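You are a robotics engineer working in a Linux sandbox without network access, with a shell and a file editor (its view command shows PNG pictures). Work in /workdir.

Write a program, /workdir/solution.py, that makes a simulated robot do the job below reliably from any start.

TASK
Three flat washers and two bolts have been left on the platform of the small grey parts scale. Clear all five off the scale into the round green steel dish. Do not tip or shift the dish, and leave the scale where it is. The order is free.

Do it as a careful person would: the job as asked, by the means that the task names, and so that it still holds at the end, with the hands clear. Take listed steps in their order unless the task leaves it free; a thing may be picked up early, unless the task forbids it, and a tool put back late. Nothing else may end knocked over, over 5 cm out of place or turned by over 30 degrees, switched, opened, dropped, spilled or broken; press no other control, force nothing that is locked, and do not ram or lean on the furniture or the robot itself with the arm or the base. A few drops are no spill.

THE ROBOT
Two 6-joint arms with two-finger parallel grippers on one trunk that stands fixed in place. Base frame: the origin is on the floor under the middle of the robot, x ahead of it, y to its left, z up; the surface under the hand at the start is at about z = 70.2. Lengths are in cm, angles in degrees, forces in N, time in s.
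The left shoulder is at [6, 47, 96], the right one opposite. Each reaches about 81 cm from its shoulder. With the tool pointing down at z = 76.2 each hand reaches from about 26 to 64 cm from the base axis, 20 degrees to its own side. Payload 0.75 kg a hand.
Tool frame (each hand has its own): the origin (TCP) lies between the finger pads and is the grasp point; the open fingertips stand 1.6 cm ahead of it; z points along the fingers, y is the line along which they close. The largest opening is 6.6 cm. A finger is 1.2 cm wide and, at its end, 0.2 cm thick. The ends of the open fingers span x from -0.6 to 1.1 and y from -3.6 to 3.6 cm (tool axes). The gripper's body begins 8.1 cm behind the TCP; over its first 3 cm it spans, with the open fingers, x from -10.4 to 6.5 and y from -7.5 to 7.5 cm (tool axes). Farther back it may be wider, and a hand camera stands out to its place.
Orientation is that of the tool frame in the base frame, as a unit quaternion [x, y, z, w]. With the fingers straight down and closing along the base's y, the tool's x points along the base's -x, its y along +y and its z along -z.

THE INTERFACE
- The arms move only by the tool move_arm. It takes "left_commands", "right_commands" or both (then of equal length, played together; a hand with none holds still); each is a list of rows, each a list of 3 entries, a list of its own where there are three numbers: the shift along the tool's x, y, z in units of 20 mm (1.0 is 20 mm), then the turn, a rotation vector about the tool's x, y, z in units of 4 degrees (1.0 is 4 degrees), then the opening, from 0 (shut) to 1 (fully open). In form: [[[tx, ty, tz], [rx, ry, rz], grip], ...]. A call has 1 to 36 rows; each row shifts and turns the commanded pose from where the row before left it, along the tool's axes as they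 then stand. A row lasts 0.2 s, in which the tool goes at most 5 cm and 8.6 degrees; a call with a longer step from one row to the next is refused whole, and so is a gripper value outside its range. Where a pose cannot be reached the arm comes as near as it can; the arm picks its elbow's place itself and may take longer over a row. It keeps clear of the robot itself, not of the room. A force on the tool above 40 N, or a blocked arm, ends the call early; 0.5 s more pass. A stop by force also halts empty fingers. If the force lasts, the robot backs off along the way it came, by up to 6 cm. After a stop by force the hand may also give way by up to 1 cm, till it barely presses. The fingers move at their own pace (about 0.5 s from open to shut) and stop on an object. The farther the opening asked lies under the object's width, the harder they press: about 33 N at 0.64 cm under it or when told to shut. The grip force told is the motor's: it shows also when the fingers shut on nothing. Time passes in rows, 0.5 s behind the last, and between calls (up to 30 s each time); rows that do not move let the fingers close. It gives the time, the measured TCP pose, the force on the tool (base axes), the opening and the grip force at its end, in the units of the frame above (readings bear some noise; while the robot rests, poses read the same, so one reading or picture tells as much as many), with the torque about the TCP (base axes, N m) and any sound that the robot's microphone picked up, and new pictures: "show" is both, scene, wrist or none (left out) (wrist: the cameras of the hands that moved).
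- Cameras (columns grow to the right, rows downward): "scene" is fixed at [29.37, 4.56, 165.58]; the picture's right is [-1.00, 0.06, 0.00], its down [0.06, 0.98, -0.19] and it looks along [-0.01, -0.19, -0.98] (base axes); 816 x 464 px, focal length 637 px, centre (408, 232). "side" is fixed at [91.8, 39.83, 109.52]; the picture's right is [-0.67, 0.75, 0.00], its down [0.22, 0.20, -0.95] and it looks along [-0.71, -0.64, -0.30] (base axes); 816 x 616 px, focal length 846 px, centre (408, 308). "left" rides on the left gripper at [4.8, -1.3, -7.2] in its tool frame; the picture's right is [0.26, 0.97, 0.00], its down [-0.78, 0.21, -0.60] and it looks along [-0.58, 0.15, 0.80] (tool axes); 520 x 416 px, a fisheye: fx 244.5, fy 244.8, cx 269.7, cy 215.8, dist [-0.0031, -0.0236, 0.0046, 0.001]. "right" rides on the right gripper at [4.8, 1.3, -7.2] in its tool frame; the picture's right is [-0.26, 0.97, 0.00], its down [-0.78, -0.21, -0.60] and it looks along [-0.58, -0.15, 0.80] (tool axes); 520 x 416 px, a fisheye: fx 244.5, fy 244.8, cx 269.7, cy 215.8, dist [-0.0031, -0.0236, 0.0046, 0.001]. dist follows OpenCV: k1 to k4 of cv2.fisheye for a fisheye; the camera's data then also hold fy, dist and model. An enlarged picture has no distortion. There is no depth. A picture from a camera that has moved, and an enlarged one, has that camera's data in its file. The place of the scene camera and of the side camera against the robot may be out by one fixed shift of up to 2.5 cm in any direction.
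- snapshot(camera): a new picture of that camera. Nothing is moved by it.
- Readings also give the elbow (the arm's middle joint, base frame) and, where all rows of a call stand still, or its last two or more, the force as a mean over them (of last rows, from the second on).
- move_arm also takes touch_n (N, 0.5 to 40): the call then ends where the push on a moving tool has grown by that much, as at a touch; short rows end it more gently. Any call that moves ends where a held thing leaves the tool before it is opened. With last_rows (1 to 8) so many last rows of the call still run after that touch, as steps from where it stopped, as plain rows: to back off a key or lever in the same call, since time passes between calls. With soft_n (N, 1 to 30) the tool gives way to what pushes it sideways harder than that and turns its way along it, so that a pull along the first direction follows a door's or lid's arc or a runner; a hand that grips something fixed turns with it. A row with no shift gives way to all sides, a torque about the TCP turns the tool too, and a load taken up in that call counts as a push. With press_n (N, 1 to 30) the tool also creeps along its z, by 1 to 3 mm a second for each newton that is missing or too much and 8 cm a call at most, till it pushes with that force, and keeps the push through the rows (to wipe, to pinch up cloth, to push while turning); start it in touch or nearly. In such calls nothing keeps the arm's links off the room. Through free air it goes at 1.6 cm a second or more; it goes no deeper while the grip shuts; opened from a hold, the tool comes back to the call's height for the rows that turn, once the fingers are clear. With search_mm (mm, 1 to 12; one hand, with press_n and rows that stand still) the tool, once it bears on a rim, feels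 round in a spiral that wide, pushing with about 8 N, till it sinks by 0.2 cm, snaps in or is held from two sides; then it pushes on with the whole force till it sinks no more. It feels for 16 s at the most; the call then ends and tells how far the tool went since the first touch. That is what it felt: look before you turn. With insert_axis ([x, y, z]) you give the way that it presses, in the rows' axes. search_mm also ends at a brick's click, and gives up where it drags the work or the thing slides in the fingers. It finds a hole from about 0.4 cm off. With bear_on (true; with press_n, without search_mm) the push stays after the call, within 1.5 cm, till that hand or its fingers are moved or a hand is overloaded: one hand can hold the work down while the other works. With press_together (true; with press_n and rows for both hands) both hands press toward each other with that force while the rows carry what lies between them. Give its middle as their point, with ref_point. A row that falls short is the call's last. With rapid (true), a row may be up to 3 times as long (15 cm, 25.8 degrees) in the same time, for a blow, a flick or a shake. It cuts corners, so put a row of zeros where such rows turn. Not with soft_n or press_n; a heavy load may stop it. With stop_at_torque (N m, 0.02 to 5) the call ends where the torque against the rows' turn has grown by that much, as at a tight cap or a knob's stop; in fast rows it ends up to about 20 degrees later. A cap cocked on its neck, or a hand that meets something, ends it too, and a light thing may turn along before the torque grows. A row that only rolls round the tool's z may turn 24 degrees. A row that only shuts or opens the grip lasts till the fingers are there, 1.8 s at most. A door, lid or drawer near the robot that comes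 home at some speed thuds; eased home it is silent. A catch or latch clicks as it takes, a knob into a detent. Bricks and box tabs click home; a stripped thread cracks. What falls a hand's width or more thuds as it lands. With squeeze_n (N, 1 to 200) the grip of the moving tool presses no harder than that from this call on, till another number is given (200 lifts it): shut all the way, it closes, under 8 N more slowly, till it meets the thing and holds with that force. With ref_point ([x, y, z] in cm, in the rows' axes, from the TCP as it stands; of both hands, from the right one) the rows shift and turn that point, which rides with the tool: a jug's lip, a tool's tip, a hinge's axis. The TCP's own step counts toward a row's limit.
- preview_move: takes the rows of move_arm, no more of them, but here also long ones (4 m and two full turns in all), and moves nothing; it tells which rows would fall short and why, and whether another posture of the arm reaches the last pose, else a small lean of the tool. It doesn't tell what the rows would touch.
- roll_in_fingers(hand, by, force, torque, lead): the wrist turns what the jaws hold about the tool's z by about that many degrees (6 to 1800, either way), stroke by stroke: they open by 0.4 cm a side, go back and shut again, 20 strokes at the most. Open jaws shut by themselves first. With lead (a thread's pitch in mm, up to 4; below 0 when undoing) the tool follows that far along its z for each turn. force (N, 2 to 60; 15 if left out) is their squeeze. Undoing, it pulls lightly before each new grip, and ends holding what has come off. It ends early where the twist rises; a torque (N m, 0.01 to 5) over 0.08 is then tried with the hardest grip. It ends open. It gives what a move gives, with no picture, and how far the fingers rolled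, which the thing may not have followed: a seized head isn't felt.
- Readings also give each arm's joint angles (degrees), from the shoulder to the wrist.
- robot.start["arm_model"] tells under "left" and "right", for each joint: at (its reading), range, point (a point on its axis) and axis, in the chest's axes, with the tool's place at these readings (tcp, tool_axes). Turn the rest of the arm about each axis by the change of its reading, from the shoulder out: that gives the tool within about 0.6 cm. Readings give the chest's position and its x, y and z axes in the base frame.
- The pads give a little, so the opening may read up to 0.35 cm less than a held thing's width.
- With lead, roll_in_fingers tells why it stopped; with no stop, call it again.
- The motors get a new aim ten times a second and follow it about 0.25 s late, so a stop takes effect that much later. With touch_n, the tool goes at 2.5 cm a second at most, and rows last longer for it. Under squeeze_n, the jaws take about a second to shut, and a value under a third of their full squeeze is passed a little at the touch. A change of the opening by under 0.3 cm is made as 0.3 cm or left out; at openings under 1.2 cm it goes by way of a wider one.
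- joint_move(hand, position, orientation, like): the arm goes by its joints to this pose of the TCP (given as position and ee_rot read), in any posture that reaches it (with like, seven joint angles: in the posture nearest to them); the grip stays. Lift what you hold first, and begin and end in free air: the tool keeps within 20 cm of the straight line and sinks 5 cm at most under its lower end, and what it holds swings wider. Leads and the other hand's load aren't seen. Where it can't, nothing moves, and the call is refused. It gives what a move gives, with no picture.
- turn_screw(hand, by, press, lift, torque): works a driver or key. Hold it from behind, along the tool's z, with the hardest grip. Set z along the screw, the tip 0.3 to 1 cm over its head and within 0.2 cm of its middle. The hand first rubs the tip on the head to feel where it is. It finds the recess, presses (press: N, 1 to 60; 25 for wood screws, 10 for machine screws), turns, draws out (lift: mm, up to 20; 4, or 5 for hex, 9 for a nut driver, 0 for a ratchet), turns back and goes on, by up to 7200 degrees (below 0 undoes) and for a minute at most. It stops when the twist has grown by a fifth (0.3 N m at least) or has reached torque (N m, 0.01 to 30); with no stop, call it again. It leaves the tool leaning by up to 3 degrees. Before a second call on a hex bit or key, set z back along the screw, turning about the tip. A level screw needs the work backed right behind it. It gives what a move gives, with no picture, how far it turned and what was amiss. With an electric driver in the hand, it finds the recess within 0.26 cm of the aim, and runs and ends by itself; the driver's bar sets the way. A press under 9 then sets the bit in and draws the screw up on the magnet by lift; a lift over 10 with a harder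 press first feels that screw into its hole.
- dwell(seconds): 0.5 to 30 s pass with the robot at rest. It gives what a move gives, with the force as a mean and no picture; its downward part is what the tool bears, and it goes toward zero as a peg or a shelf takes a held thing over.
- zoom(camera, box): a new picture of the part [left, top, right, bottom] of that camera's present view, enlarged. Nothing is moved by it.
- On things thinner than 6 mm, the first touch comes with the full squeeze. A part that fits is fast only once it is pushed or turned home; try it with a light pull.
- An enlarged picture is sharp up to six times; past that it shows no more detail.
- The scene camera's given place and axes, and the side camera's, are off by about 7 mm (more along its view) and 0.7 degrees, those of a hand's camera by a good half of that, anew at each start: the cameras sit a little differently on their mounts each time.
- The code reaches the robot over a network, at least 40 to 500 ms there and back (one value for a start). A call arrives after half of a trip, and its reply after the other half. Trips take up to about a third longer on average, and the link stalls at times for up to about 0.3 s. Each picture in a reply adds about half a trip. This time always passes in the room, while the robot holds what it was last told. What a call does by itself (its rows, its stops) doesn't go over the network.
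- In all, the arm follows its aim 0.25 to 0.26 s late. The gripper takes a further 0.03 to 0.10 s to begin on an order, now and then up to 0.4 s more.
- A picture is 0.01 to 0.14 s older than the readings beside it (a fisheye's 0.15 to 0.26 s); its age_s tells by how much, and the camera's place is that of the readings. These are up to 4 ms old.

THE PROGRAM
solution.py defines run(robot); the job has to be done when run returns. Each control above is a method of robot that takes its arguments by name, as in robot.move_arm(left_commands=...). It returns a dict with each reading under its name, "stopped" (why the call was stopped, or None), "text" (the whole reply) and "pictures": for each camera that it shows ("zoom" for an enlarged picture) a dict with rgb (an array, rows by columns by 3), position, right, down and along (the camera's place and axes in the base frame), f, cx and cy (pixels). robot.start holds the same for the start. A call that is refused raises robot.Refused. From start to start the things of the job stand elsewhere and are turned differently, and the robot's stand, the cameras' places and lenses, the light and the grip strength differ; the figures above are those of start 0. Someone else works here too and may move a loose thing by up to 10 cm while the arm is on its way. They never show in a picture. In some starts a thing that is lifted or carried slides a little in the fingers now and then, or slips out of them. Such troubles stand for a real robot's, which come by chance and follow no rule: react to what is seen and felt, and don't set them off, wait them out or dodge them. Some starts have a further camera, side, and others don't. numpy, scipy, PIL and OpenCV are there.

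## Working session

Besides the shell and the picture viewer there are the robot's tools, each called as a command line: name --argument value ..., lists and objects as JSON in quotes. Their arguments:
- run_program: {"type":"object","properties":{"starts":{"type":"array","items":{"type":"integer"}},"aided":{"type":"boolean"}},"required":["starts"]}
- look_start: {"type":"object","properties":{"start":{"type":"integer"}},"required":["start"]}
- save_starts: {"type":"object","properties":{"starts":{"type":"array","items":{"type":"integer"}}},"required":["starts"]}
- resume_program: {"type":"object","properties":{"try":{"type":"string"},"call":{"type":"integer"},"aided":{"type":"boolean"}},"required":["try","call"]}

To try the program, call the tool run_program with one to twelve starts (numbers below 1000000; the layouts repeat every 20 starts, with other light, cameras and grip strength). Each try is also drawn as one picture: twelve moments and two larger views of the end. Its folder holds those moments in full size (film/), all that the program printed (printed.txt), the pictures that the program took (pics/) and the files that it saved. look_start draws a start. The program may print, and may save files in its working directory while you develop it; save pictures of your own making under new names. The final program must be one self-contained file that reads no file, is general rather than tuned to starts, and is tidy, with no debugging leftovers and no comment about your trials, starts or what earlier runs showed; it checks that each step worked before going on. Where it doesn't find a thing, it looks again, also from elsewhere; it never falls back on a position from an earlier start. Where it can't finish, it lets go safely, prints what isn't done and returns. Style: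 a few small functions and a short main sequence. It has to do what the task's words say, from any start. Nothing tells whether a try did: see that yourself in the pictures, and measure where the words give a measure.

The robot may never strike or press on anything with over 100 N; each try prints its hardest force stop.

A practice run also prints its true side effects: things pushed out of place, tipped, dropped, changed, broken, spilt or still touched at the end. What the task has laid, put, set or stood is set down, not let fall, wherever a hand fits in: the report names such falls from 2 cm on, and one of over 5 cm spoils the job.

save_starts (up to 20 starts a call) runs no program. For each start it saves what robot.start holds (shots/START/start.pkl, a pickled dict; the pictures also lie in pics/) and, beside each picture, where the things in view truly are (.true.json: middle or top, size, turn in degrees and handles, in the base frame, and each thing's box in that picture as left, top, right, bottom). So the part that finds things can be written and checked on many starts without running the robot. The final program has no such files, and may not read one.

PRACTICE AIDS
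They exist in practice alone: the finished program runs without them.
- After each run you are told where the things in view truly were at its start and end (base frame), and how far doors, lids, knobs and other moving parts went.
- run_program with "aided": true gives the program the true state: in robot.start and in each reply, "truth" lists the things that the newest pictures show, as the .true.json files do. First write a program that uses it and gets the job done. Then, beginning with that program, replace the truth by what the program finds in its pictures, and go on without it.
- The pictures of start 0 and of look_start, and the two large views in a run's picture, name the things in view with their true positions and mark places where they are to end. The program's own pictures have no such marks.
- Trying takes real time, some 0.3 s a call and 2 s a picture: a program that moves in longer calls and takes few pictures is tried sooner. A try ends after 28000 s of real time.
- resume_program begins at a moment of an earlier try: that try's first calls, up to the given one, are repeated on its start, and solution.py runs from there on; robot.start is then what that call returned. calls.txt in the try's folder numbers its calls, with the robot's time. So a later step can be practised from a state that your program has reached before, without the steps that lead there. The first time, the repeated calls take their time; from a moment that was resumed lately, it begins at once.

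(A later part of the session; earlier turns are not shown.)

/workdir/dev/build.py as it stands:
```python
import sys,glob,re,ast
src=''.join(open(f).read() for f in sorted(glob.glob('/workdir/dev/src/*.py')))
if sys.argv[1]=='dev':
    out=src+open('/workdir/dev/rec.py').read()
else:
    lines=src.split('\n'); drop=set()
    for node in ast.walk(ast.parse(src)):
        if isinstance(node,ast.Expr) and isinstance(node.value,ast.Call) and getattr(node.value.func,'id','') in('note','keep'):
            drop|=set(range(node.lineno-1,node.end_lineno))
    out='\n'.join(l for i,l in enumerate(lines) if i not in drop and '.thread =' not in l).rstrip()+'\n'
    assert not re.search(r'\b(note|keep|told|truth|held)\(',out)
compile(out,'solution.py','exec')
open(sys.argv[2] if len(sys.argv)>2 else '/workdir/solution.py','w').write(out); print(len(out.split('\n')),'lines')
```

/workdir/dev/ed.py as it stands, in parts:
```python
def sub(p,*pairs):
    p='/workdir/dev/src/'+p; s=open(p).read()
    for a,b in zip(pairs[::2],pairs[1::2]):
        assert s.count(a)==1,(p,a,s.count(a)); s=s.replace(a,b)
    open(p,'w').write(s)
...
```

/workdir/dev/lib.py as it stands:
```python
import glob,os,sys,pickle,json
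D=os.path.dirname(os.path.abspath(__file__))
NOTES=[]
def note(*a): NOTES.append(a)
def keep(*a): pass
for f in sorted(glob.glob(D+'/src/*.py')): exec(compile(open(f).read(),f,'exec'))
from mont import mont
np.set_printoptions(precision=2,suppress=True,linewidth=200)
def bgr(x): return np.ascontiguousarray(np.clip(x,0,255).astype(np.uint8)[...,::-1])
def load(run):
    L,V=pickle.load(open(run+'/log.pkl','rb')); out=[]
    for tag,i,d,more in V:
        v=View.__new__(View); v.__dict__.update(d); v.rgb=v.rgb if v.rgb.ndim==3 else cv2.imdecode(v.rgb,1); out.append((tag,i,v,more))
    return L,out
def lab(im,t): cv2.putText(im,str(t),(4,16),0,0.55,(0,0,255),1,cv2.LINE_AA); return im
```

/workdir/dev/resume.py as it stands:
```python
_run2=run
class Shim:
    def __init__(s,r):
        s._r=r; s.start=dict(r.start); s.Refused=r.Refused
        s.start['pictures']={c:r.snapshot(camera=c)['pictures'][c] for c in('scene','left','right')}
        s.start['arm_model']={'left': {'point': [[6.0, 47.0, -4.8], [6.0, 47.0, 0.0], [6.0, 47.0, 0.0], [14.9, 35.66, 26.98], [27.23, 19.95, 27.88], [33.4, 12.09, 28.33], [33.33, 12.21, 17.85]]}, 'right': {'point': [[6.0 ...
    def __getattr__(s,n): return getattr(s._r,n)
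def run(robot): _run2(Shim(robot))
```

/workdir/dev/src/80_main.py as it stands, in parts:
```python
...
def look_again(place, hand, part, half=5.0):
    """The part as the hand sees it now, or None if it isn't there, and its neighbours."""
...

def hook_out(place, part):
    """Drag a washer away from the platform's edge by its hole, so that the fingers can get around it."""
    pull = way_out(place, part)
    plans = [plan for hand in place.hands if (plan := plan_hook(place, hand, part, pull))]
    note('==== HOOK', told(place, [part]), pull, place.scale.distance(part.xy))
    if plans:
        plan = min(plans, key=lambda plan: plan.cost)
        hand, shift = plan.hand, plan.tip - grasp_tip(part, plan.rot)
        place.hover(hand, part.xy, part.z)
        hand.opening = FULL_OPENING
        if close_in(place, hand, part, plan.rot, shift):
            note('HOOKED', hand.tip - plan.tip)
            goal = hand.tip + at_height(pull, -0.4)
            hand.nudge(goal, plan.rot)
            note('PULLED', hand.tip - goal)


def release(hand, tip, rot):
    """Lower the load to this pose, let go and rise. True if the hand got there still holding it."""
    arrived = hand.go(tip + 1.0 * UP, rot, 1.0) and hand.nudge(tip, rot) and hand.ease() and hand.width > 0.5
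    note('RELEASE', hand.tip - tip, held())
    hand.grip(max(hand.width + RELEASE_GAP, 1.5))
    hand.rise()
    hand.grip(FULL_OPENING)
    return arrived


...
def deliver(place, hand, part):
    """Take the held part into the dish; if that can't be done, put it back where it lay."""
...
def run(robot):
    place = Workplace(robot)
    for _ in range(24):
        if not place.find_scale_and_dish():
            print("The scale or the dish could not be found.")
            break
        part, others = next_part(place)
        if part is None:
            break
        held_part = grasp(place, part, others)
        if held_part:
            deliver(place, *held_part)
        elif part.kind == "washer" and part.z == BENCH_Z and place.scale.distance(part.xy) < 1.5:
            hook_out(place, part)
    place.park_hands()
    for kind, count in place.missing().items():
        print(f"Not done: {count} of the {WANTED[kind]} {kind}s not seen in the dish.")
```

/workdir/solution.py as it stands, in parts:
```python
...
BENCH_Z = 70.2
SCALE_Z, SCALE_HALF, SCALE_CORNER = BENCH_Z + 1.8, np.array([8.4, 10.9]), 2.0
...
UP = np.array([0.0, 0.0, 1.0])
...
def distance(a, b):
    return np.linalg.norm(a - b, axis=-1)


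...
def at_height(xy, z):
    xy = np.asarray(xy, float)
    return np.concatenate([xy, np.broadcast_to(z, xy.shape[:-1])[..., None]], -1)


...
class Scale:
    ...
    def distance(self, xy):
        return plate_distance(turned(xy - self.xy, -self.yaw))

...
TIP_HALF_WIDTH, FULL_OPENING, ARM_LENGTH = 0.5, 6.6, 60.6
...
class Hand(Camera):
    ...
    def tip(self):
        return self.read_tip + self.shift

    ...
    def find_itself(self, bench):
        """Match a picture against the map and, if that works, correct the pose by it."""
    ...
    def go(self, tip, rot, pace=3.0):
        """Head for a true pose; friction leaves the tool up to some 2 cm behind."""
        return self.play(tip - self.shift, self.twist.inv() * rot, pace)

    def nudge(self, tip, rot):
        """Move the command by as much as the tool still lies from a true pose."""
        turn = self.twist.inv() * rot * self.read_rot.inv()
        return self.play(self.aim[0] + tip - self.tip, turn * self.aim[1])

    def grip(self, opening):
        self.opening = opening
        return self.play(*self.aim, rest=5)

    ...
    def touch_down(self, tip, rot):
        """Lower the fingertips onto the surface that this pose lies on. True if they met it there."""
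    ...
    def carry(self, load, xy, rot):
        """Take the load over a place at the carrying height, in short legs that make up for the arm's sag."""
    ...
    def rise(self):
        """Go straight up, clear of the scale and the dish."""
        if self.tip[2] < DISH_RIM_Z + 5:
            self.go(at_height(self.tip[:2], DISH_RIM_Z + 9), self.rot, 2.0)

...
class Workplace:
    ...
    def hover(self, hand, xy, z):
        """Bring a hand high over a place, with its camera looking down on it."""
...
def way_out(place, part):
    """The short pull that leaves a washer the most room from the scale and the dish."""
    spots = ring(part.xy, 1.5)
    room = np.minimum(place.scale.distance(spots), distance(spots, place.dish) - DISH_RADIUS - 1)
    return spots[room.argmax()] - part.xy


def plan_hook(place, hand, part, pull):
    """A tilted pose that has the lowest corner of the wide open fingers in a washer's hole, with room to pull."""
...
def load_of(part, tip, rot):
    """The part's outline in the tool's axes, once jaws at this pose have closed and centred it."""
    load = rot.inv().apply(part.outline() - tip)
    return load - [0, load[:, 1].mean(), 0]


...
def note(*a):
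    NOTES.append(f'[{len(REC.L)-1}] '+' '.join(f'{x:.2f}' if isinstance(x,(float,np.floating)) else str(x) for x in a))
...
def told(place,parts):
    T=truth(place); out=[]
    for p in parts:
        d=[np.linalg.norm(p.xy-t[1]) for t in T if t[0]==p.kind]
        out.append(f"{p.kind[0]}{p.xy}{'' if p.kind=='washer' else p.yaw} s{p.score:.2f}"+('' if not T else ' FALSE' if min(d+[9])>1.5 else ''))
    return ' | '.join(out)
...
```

```bash
cd /workdir && cut -c1-200 runs/031_start5072/notes.txt | grep -v '^\[[0-9]*\] \(locate\|preview\|spot_\|scale\|lens\|fingertips\)' | head -170
```

```text
[1] play l tip [31.   47.01 98.99] lag [0.01 0.01 0.01] w 6.60 Fz 4.80
[2] play r tip [ 31.26 -46.93  98.82] lag [ 0.27  0.07 -0.16] w 6.54 Fz -2.90
[9] seen by scene 
[10] play r tip [48.93 -7.53 91.82] lag [ 0.48 -0.42 -0.18] w 5.04 Fz -3.40
[12] found itself right [-0.6  -0.43  0.24] [0.05 0.6  0.77]
[13] seen by right 
[14] play r tip [ 31.55 -46.89  98.82] lag [ 0.56  0.11 -0.16] w 6.60 Fz 1.00
[15] play l tip [48.21  1.4  91.71] lag [-0.01  0.33 -0.29] w 5.01 Fz -6.80
[17] found itself left [ 0.14 -0.73 -0.39] [ 3.37 -2.79 -2.22]
[18] seen by left 
[19] play l tip [31.17 46.9  98.96] lag [ 0.18 -0.1  -0.02] w 6.60 Fz 1.60
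[20] seen by scene b[30.3 -3.9]0 s0.98 | b[31.  -2.2]8 s0.88
[20] DELIVERED {'bolt': 2}
[21] play r tip [26.92 -8.45 91.94] lag [ 0.39 -0.38 -0.06] w 5.01 Fz 1.10
[22] found itself right [-0.64 -0.67  0.4 ] [-0.11  0.76  0.75]
[23] seen by right b[30.1 -3.8]4 s0.65 | b[30.9 -2.3]0 s0.59
[23] DELIVERED {'bolt': 2}
[24] play r tip [ 31.17 -46.86  98.88] lag [ 0.18  0.14 -0.1 ] w 6.60 Fz -5.60
[25] play l tip [26.77  2.67 91.6 ] lag [-0.02  0.47 -0.4 ] w 5.01 Fz -1.00
[27] found itself left [-0.52 -0.32  0.07] [ 2.18 -3.4  -3.89]
[28] seen by left b[30.2 -3.8]0 s0.65 | b[31.3 -2.1]8 s0.71
[28] DELIVERED {'bolt': 2}
[29] play l tip [30.53 46.78 99.29] lag [-0.46 -0.22  0.31] w 6.60 Fz -6.00
[30] seen by scene w[45.08 -8.17] s0.87 | b[30.88 -2.32]8 s0.62
[30] ==== GRASP w[45.08 -8.17] s0.87
[32] plan left [47.85 -8.47 72.01] [-85.  30.  27.] 80.45 near 36.90
[34] plan right [46.76 -5.72 71.6 ] [-45. -18.  21.] 68.15 near 40.32
[34] ==== HOOK w[45.08 -8.17] s0.87 [-1.3  -0.75] 0.23
[35] play r tip [ 41.42 -12.73  91.95] lag [ 0.49 -0.45 -0.05] w 5.01 Fz -1.40
[36] found itself right [-0.64 -0.57  0.26] [0.08 0.66 0.73]
[37] play r tip [46.95 -5.94 79.58] lag [ 0.19 -0.22 -0.02] w 6.60 Fz 5.40
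[38] found itself right [-0.6  -0.41  0.21] [0.35 0.19 0.92]
[39] seen by right w[45.03 -8.27] s0.42
[40] play r tip [47.13 -5.99 75.24] lag [ 0.42 -0.18  0.14] w 6.60 Fz 4.70
[41] seen by right 
[42] play r tip [46.98 -6.61 80.33] lag [-0.15 -0.62 -2.47] w 6.60 Fz -8.30
[43] play r tip [ 41.68 -12.04  92.46] lag [ 0.4   0.18 -1.54] w 6.60 Fz -3.10
[44] play r tip [ 31.46 -46.7   98.91] lag [ 0.47  0.3  -0.07] w 6.60 Fz 1.20
[48] seen by scene 
[49] play r tip [48.92 -7.25 91.97] lag [ 0.48 -0.15 -0.03] w 5.01 Fz -4.30
[50] found itself right [-0.65 -0.49  0.24] [0.06 0.59 0.76]
[51] seen by right 
[52] play r tip [ 31.58 -46.97  98.97] lag [ 0.59  0.03 -0.01] w 6.60 Fz 0.90
[53] play l tip [47.65  1.5  91.49] lag [-0.3   0.15 -0.51] w 5.01 Fz -5.80
[54] found itself left [-0.58 -0.24 -0.02] [ 3.46 -2.77 -2.45]
[55] seen by left 
[56] play l tip [30.97 46.85 98.98] lag [-0.02 -0.15  0.  ] w 6.60 Fz 1.80
[57] seen by scene b[30.3 -3.9]0 s0.99 | b[31.  -2.2]8 s0.89
[57] DELIVERED {'bolt': 2}
[58] play r tip [26.83 -8.56 91.79] lag [ 0.3  -0.49 -0.21] w 5.01 Fz -0.20
[59] found itself right [-0.64 -0.68  0.39] [-0.17  0.8   0.67]
[60] seen by right b[30.2 -3.7]0 s0.64 | b[30.9 -2.4]0 s0.56
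[60] DELIVERED {'bolt': 2}
[61] play r tip [ 31.16 -46.76  98.81] lag [ 0.17  0.24 -0.17] w 6.60 Fz -6.60
[62] play l tip [26.75  2.76 91.61] lag [-0.03  0.56 -0.39] w 5.01 Fz -1.10
[63] found itself left [-0.53 -0.27  0.08] [ 2.21 -3.37 -3.88]
[64] seen by left b[30.2 -3.8]0 s0.68 | b[31.3 -2.1]8 s0.75
[64] DELIVERED {'bolt': 2}
[65] play l tip [30.55 46.81 98.9 ] lag [-0.44 -0.19 -0.08] w 6.60 Fz -7.30
[66] seen by scene w[45.07 -8.17] s0.87 | b[30.07 -4.12]8 s0.46 | b[30.87 -2.32]8 s0.61
[66] ==== GRASP w[45.07 -8.17] s0.87
[68] plan left [47.85 -8.47 72.01] [-85.  30.  27.] 80.48 near 36.90
[70] plan right [46.76 -5.72 71.6 ] [-45. -18.  21.] 68.27 near 40.32
[70] ==== HOOK w[45.07 -8.17] s0.87 [-1.3  -0.75] 0.23
[71] play r tip [ 41.11 -12.48  91.87] lag [ 0.18 -0.2  -0.13] w 5.01 Fz -0.20
[72] found itself right [-0.68 -0.62  0.25] [0.06 0.64 0.74]
[73] play r tip [46.84 -5.87 79.52] lag [ 0.08 -0.16 -0.08] w 6.60 Fz 4.00
[74] found itself right [-0.65 -0.41  0.22] [0.33 0.1  0.94]
[75] seen by right 
[76] play r tip [46.95 -5.99 75.02] lag [ 0.2  -0.27 -0.08] w 6.60 Fz 5.70
[77] seen by right 
[78] play r tip [46.72 -6.5  80.25] lag [-0.23 -0.51 -2.55] w 6.60 Fz -8.90
[79] play r tip [ 41.4  -12.06  92.61] lag [ 0.35  0.08 -1.39] w 6.60 Fz -1.60
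[80] play r tip [ 31.6  -46.74  98.87] lag [ 0.61  0.26 -0.11] w 6.60 Fz 1.90
[84] seen by scene 
[85] play r tip [48.72 -7.11 91.97] lag [ 0.27 -0.01 -0.03] w 5.01 Fz -4.40
[86] found itself right [-0.65 -0.49  0.22] [0.09 0.62 0.61]
[87] seen by right 
[88] play r tip [ 31.42 -46.91  98.98] lag [ 0.43  0.09 -0.  ] w 6.60 Fz 1.80
[89] play l tip [47.78  1.63 91.82] lag [-0.17  0.28 -0.18] w 5.01 Fz -6.10
[90] found itself left [-0.6  -0.22  0.02] [ 3.46 -2.72 -2.39]
[91] seen by left 
[92] play l tip [30.83 46.83 99.04] lag [-0.16 -0.17  0.06] w 6.60 Fz 2.30
[93] seen by scene b[30.3 -3.9]0 s1.02 | b[31.  -2.3]4 s0.92
[93] DELIVERED {'bolt': 2}
[94] play r tip [26.68 -8.43 91.93] lag [ 0.15 -0.36 -0.07] w 5.01 Fz -0.50
[95] found itself right [-0.67 -0.75  0.42] [-0.17  0.81  0.7 ]
[96] seen by right b[30.2 -3.8]4 s0.66 | b[30.9 -2.4]0 s0.59
[96] DELIVERED {'bolt': 2}
[97] play r tip [ 31.1  -46.72  98.82] lag [ 0.11  0.28 -0.16] w 6.60 Fz -7.10
[98] play l tip [26.58  2.68 91.64] lag [-0.2   0.48 -0.36] w 5.01 Fz -1.00
[99] found itself left [-0.55 -0.3   0.08] [ 2.2  -3.36 -3.89]
[100] seen by left b[30.1 -3.8]0 s0.67 | b[31.3 -2.1]8 s0.74
[100] DELIVERED {'bolt': 2}
[101] play l tip [30.49 47.07 99.16] lag [-0.5   0.07  0.18] w 6.60 Fz -6.10
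[102] seen by scene w[45.08 -8.17] s0.87 | b[30.88 -2.32]8 s0.61
[102] ==== GRASP w[45.08 -8.17] s0.87
[104] plan left [47.85 -8.47 72.01] [-85.  30.  27.] 80.40 near 36.93
[106] plan right [46.76 -5.72 71.6 ] [-45. -18.  21.] 68.15 near 40.35
[106] ==== HOOK w[45.08 -8.17] s0.87 [-1.3  -0.75] 0.23
[107] play r tip [ 40.92 -12.57  91.85] lag [-0.01 -0.28 -0.15] w 5.01 Fz -0.40
[108] found itself right [-0.68 -0.63  0.29] [0.03 0.63 0.75]
[109] play r tip [46.73 -5.84 79.5 ] lag [-0.03 -0.13 -0.1 ] w 6.60 Fz 4.30
[110] found itself right [-0.61 -0.39  0.23] [0.41 0.18 0.82]
[111] seen by right 
[112] play r tip [47.02 -5.73 75.3 ] lag [ 0.26 -0.01  0.2 ] w 6.60 Fz 4.40
[113] seen by right 
[114] play r tip [46.61 -6.23 80.18] lag [-0.4  -0.5  -2.62] w 6.60 Fz -9.60
[115] play r tip [ 41.3  -11.79  92.31] lag [ 0.33  0.1  -1.69] w 6.60 Fz -2.00
[116] play r tip [ 31.72 -46.79  99.03] lag [0.73 0.21 0.05] w 6.60 Fz 1.80
[120] seen by scene 
[121] play r tip [48.67 -7.33 91.96] lag [ 0.23 -0.23 -0.04] w 5.01 Fz -3.50
[122] found itself right [-0.68 -0.49  0.25] [0.03 0.64 0.62]
[123] seen by right 
[124] play r tip [ 31.6  -46.81  99.17] lag [0.61 0.19 0.19] w 6.60 Fz 1.80
[125] play l tip [47.92  1.47 91.73] lag [-0.03  0.12 -0.27] w 5.01 Fz -5.30
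[126] found itself left [-0.58 -0.23 -0.01] [ 3.46 -2.76 -2.37]
[127] seen by left 
[128] play l tip [31.09 46.8  99.04] lag [ 0.1  -0.2   0.06] w 6.60 Fz 2.00
[129] seen by scene b[30.3 -3.9]0 s0.99 | b[31.  -2.3]4 s0.93
[129] DELIVERED {'bolt': 2}
[130] play r tip [26.9  -8.44 91.92] lag [ 0.37 -0.37 -0.08] w 5.01 Fz -0.40
[131] found itself right [-0.67 -0.72  0.46] [-0.09  0.76  0.75]
[132] seen by right b[30.3 -3.7]184 s0.63 | b[31.  -2.3]0 s0.60
[132] DELIVERED {'bolt': 2}
[133] play r tip [ 31.45 -46.88  99.12] lag [0.46 0.12 0.14] w 6.60 Fz -6.20
[134] play l tip [26.64  2.92 91.69] lag [-0.14  0.72 -0.31] w 5.01 Fz -0.90
[135] found itself left [-0.53 -0.32  0.07] [ 2.23 -3.36 -3.9 ]
[136] seen by left b[30.2 -3.8]0 s0.69 | b[31.3 -2.1]8 s0.72
[136] DELIVERED {'bolt': 2}
[137] play l tip [30.39 46.74 98.83] lag [-0.6  -0.26 -0.15] w 6.60 Fz -8.00
[138] seen by scene w[45.08 -8.17] s0.87 | b[30.88 -2.32]8 s0.61
[138] ==== GRASP w[45.08 -8.17] s0.87
[140] plan left [47.85 -8.47 72.01] [-85.  30.  27.] 80.42 near 36.91
[142] plan right [46.76 -5.72 71.6 ] [-45. -18.  21.] 68.23 near 40.35
[142] ==== HOOK w[45.08 -8.17] s0.87 [-1.3  -0.75] 0.23
[143] play r tip [ 40.97 -12.54  91.78] lag [ 0.04 -0.26 -0.22] w 5.01 Fz -1.80
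[144] found itself right [-0.66 -0.6   0.3 ] [0.06 0.63 0.74]
[145] play r tip [46.66 -5.88 79.52] lag [-0.09 -0.17 -0.08] w 6.60 Fz 3.90
[146] found itself right [-0.64 -0.41  0.23] [0.31 0.21 0.88]
[147] seen by right 
[148] play r tip [46.91 -5.8  75.07] lag [ 0.15 -0.09 -0.03] w 6.60 Fz 6.00
[149] seen by right 
[150] play r tip [46.72 -6.41 80.37] lag [-0.18 -0.61 -2.43] w 6.60 Fz -7.20
[151] play r tip [ 41.19 -11.75  92.55] lag [ 0.13  0.31 -1.45] w 6.60 Fz -2.50
[152] play r tip [ 31.66 -46.76  98.99] lag [0.67 0.24 0.01] w 6.60 Fz 2.40
[156] seen by scene 
[157] play r tip [48.69 -7.16 91.77] lag [ 0.25 -0.06 -0.23] w 5.01 Fz -3.30
[158] found itself right [-0.58 -0.53  0.23] [0.07 0.55 0.68]
[159] seen by right 
[160] play r tip [ 31.84 -46.83  99.12] lag [0.85 0.17 0.14] w 6.60 Fz 1.20
[161] play l tip [47.65  1.64 91.62] lag [-0.3   0.29 -0.38] w 5.01 Fz -5.00
[162] found itself left [-0.49 -0.2   0.01] [ 3.4  -2.71 -2.32]
[163] seen by left 
[164] play l tip [30.91 46.73 98.91] lag [-0.08 -0.27 -0.07] w 6.60 Fz 2.00
[165] seen by scene b[30.3 -3.9]0 s0.99 | b[31.  -2.3]4 s0.93
[165] DELIVERED {'bolt': 2}
[166] play r tip [26.56 -8.42 92.01] lag [ 0.03 -0.35  0.01] w 5.01 Fz -2.00
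[167] found itself right [-0.63 -0.75  0.4 ] [-0.18  0.84  0.68]
[168] seen by right b[30.2 -3.8]0 s0.61 | b[30.9 -2.4]0 s0.58
[168] DELIVERED {'bolt': 2}
[169] play r tip [ 31.32 -46.72  99.11] lag [0.33 0.28 0.13] w 6.60 Fz -6.70
[170] play l tip [26.6   2.63 91.59] lag [-0.18  0.43 -0.41] w 5.01 Fz -0.80
[171] found itself left [-0.57 -0.33  0.08] [ 2.18 -3.36 -3.89]
[172] seen by left b[30.1 -3.8]0 s0.69 | b[31.3 -2.1]8 s0.73
[172] DELIVERED {'bolt': 2}
[173] play l tip [30.48 46.85 98.95] lag [-0.51 -0.15 -0.03] w 6.60 Fz -7.70
[174] seen by scene w[45.07 -8.17] s0.87 | b[30.87 -2.32]8 s0.62
[175] seen by scene b[30.3 -3.8]0 s0.53 | b[31.  -2.2]8 s0.67
[176] seen by scene 
```

```bash
cd /workdir/dev && cat mont.py && cat > t_v.py <<'EOF'
from lib import *
L,V=load(sys.argv[1]); idx=[int(a) for a in sys.argv[2:]]
ims=[]
for t,i,v,m in V:
    if i in idx and t in('parts','self'):
        ims.append(lab(cv2.resize(bgr(v.rgb),(520,416)),f'{i} {t}'))
while len(ims)%3: ims.append(ims[0]*0)
cv2.imwrite('/tmp/v.png',np.vstack([np.hstack(ims[k:k+3]) for k in range(0,len(ims),3)]))
EOF
python3 t_v.py ../runs/031_start5072 30 36 38 39 41 77
```

```text
import sys,cv2,numpy as np
def mont(ims,cols,out,size=None):
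    size=size or (max(i.shape[1] for i in ims),max(i.shape[0] for i in ims))
    T=[]
    for i in ims:
        if i.ndim==2: i=cv2.cvtColor(i,cv2.COLOR_GRAY2BGR)
        s=min(size[0]/i.shape[1],size[1]/i.shape[0]); 
        if s!=1: i=cv2.resize(i,None,fx=s,fy=s,interpolation=cv2.INTER_AREA if s<1 else cv2.INTER_CUBIC)
        t=np.zeros((size[1],size[0],3),np.uint8); i=i[:size[1],:size[0]]; t[:i.shape[0],:i.shape[1]]=i; T.append(t)
    while len(T)%cols: T.append(np.zeros_like(T[0]))
    cv2.imwrite(out,np.vstack([np.hstack(T[k:k+cols]) for k in range(0,len(T),cols)]))
if __name__=='__main__':
    ims=[]
    for f in sys.argv[3:]:
        im=cv2.imread(f); cv2.putText(im,f.split('/')[-1][:-4],(5,15),0,0.5,(0,0,255),1); ims.append(im)
    mont(ims,int(sys.argv[1]),'/tmp/m.png',tuple(map(int,sys.argv[2].split('x'))))
```

View /tmp/v.png

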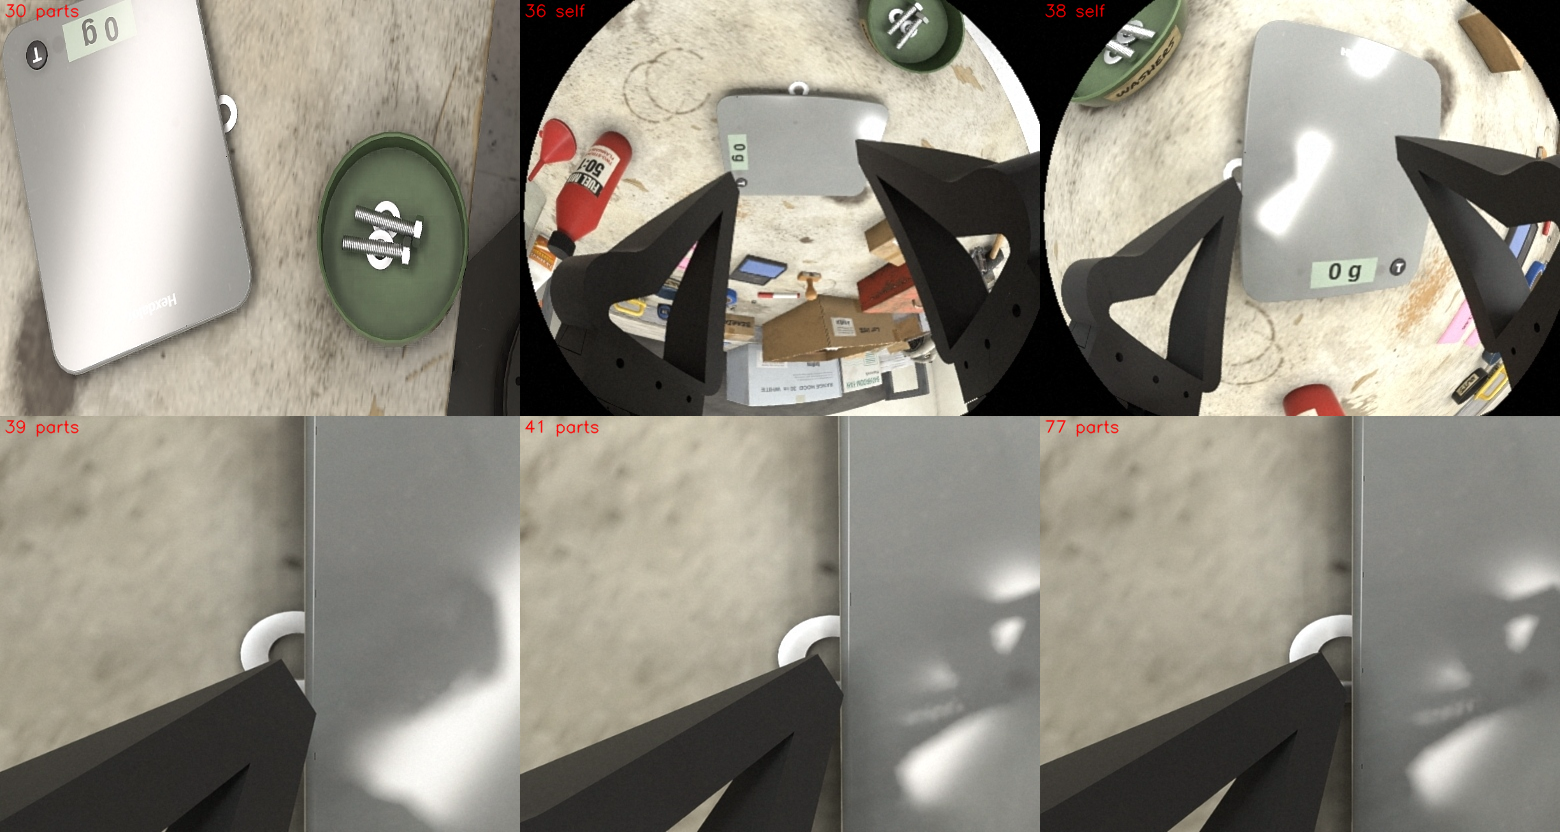

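```bash
cd /workdir/dev && cp /tmp/src_before_hook2/80_main.py src/80_main.py && python3 - <<'EOF'
from ed import *
sub('80_main.py',
'''def release(hand, tip, rot):''','''def hook_out(place, part):
    """Drag a washer away from the platform's edge by its hole, so that the fingers can get around it."""
    pull = way_out(place, part)
    plans = [plan for hand in place.hands if (plan := plan_hook(place, hand, part, pull))]
    note('==== HOOK', told(place, [part]), pull, place.scale.distance(part.xy))
    if not plans:
        return
    plan = min(plans, key=lambda plan: plan.cost)
    hand, rot = plan.hand, plan.rot
    place.hover(hand, part.xy, part.z)
    seen = look_again(place, hand, part, 9.0)[0] or part
    tip, hand.opening = plan.tip + at_height(seen.xy - part.xy, 0), FULL_OPENING
    if hand.go(tip + 7 * UP, rot):
        hand.find_itself(place.bench)
        if all(hand.nudge(tip + height * UP, rot) for height in (3.5, 2.3, 1)) and hand.touch_down(tip, rot):
            note('HOOKED', hand.tip - tip)
            hand.nudge(tip + at_height(pull, -0.4), rot)
            note('PULLED', hand.tip - tip)


def release(hand, tip, rot):''',
'''            deliver(place, *held_part)
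''','''            deliver(place, *held_part)
        elif part.kind == "washer" and part.z == BENCH_Z and place.scale.distance(part.xy) < 1.5:
            hook_out(place, part)
''')
EOF
python3 build.py dev && cat resume.py >> ../solution.py; cat > n.sh <<'EOF'
cut -c1-200 /workdir/runs/$1/notes.txt | grep -v '^\[[0-9]*\] \(locate\|preview\|spot_\|scale\|lens\|fingertips\)' | awk '/==== HOOK/{n=24} n>0{print; n--; next} /====|SEAT|RELEASE|STOPPED|Error/{print}'
EOF
```

```text
1144 lines
```

resume_program --try "030_start5072" --call 244 --aided true

```text
start 5072: the program ran to its end; ended at 520 s after 172 calls; force stops 0; side effects: none; picture: runs/032_start5072/film.png
truly, at the start (base frame, cm): bolt middle [52.0, 3.2, 72.9], turned 26.0 degrees; washer dish middle [30.0, -2.5, 72.0], turned -108.0 degrees; bolt middle [55.6, -4.0, 72.9], turned 26.0 degrees; washer middle [45.3, 0.9, 72.1], turned -64.0 degrees; washer middle [47.5, -3.6, 72.1], turned -64.0 degrees; washer middle [49.8, -8.0, 72.1], turned -64.0 degrees; parts scale middle [52.9, -3.1, 71.1], turned 26.0 degrees; spark plugs carton middle [61.5, 27.5, 72.9], turned -99.0 degrees; fuel bottle cap middle [65.0, -30.0, 88.6], turned -90.0 degrees; parts scale tare button middle [61.7, -8.4, 72.1], slid to -0.0 (shut 0.0, open 0.2); right tool box latch middle [61.8, 43.8, 76.4], turned to 0.0 degrees (shut 0.0, open 60.0); fuel bottle middle [65.0, -30.0, 79.7], turned -90.0 degrees
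truly, at the end (base frame, cm): bolt middle [31.3, -1.9, 71.7], turned 4.0 degrees; washer dish middle [30.0, -2.5, 72.0], turned -108.0 degrees; bolt middle [30.5, -3.4, 71.5], turned 0.0 degrees; washer middle [30.8, -3.8, 70.7], turned -68.0 degrees; washer middle [31.0, -1.9, 70.9], turned -63.0 degrees; washer middle [32.4, -5.5, 70.7], turned -109.0 degrees; parts scale middle [52.9, -3.1, 71.1], turned 27.0 degrees; crimper anvil middle [56.9, 69.4, 81.9], slid to -0.0 (shut 0.0, open 1.1); fuel bottle cap middle [65.0, -30.0, 88.6], turned -90.0 degrees; right tool box latch middle [61.8, 43.8, 76.4], turned to 0.0 degrees (shut 0.0, open 60.0); rubber mallet middle [44.4, 65.3, 73.2], turned -126.0 degrees; crimper jaws middle [53.3, 68.9, 72.8], turned to -0.0 degrees (shut 0.0, open 6.0); hose clips carton middle [61.5, -60.5, 73.7], turned -76.0 degrees; fuel bottle middle [65.0, -30.0, 79.7], turned -90.0 degrees; funnel middle [67.0, -44.0, 75.2], turned -90.0 degrees
truly, parts that move: parts scale tare button slides from 0 (shut) to 2 (open) mm: -0 at the start, -0 to -0 on the way, -0 at the end; right tool box latch turns from 0 (shut) to 60 (open) degrees: 0 at the start, 0 to 0 on the way, 0 at the end; crimper anvil slides from 0 (shut) to 11 (open) mm: -0 at the start, -0 to -0 on the way, -0 at the end; crimper jaws turns from 0 (shut) to 6 (open) degrees: -0 at the start, -0 to -0 on the way, -0 at the end; left tool box latch turns from 0 (shut) to 60 (open) degrees: 0 at the start, 0 to 0 on the way, 0 at the end
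Not done: 2 of the 3 washers not seen in the dish.
```

```bash
bash /workdir/dev/n.sh 032_start5072 | head -90
```

```text
[30] ==== GRASP w[45.07 -8.17] s0.86
[34] ==== HOOK w[45.07 -8.17] s0.86 [-1.3  -0.75] 0.23
[35] play r tip [ 41.52 -12.71  91.96] lag [ 0.59 -0.42 -0.04] w 5.01 Fz -1.90
[36] found itself right [-0.65 -0.67  0.2 ] [0.03 0.71 0.67]
[37] seen by right w[44.97 -8.37] s0.63
[38] play r tip [46.93 -6.16 78.51] lag [ 0.27 -0.25 -0.09] w 6.60 Fz 4.70
[39] found itself right [-0.64 -0.42  0.17] [0.23 0.15 0.99]
[40] play r tip [46.94 -5.71 75.32] lag [ 0.55 -0.04  0.13] w 6.60 Fz 4.30
[41] play r tip [46.71 -5.96 73.97] lag [ 0.61 -0.08  0.2 ] w 6.60 Fz 5.10
[42] play r tip [46.5  -6.1  72.31] lag [ 0.45 -0.27 -0.08] w 6.60 Fz 6.90
[43] play r tip [46.85 -6.04 71.82] lag [ 0.64 -0.4   0.14] w 6.60 Fz 7.80
[44] play r tip [47.02 -5.91 71.79] lag [ 0.81 -0.26  0.51] w 6.60 Fz 11.90
[44] touch [0.36 0.01 0.19] [ 0.09 -0.59 -0.26]
[45] play r tip [47.03 -5.89 71.61] lag [ 0.82 -0.24  0.22] w 6.60 Fz 8.60
[45] HOOKED [0.37 0.03 0.01]
[46] play r tip [46.14 -6.49 71.61] lag [ 1.6  -0.06  0.63] w 6.48 Fz 3.90
[46] PULLED [-0.52 -0.57  0.01]
[47] play r tip [45.95 -6.98 80.24] lag [-0.19 -0.5  -2.56] w 6.60 Fz -8.00
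[48] play r tip [ 40.68 -12.54  92.78] lag [ 0.38  0.1  -1.22] w 6.60 Fz -2.90
[49] play r tip [ 31.5  -46.78  98.88] lag [ 0.51  0.22 -0.1 ] w 6.60 Fz 1.30
[53] seen by scene w[43.25 -8.88] s0.84
[54] play r tip [48.89 -7.12 91.93] lag [ 0.45 -0.01 -0.07] w 5.01 Fz -4.20
[55] found itself right [-0.68 -0.53  0.26] [0.02 0.61 0.75]
[56] seen by right w[43.4  -9.43] s0.62
[57] play r tip [ 31.43 -46.84  98.82] lag [ 0.44  0.16 -0.16] w 6.60 Fz 1.40
[71] ==== GRASP w[43.53 -9.22] s0.91
[95] SEAT [ 0.08  0.05 -0.  ] 0.50
[107] STOPPED stopped in row 4 (right hand): the held thing left the tool; the commanded pose is now the measured one [] [31.36 -4.27 73.79] 0.00
[107] RELEASE [ 0.6  -0.57  1.2 ] 
```

```bash
cd /workdir/dev && cat > drop3.py <<'EOF'
_deliver=deliver; DROP={'n':0}
def deliver(place,hand,part):
    rng=np.random.default_rng(int(abs(place.scale.xy[0])*1000)+DROP['n']); DROP['n']+=1
    if part.kind=='washer' and part.z==SCALE_Z:
        load=load_of(part,hand.tip,hand.rot)
        way=place.dish-part.xy+rng.uniform(-5,5,2); way/=np.linalg.norm(way); q=part.xy.copy(); gap=rng.uniform(0.15,0.9)
        while place.scale.distance(q)<gap: q+=0.02*way
        off=hand.rot.apply(load).mean(0)[:2]
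        if hand.carry(load,q-off,hand.rot):
            hand.find_itself(place.bench)
            z=SCALE_Z+0.6-hand.rot.apply(load)[:,2].min()
            r=hand.rot
            for dz in (1,0.3,0): hand.nudge(at_height(q-off,z+dz),r)
            note('!DROP',gap,place.scale.distance(hand.tip[:2]+off)); hand.grip(hand.width+1); hand.rise(); hand.grip(FULL_OPENING)
        return
    _deliver(place,hand,part)
EOF
python3 build.py dev && cat drop3.py >> ../solution.py; sed -i 's/\/====|SEAT/\/====|!DROP|SEAT/' n.sh
```

```text
1144 lines
```

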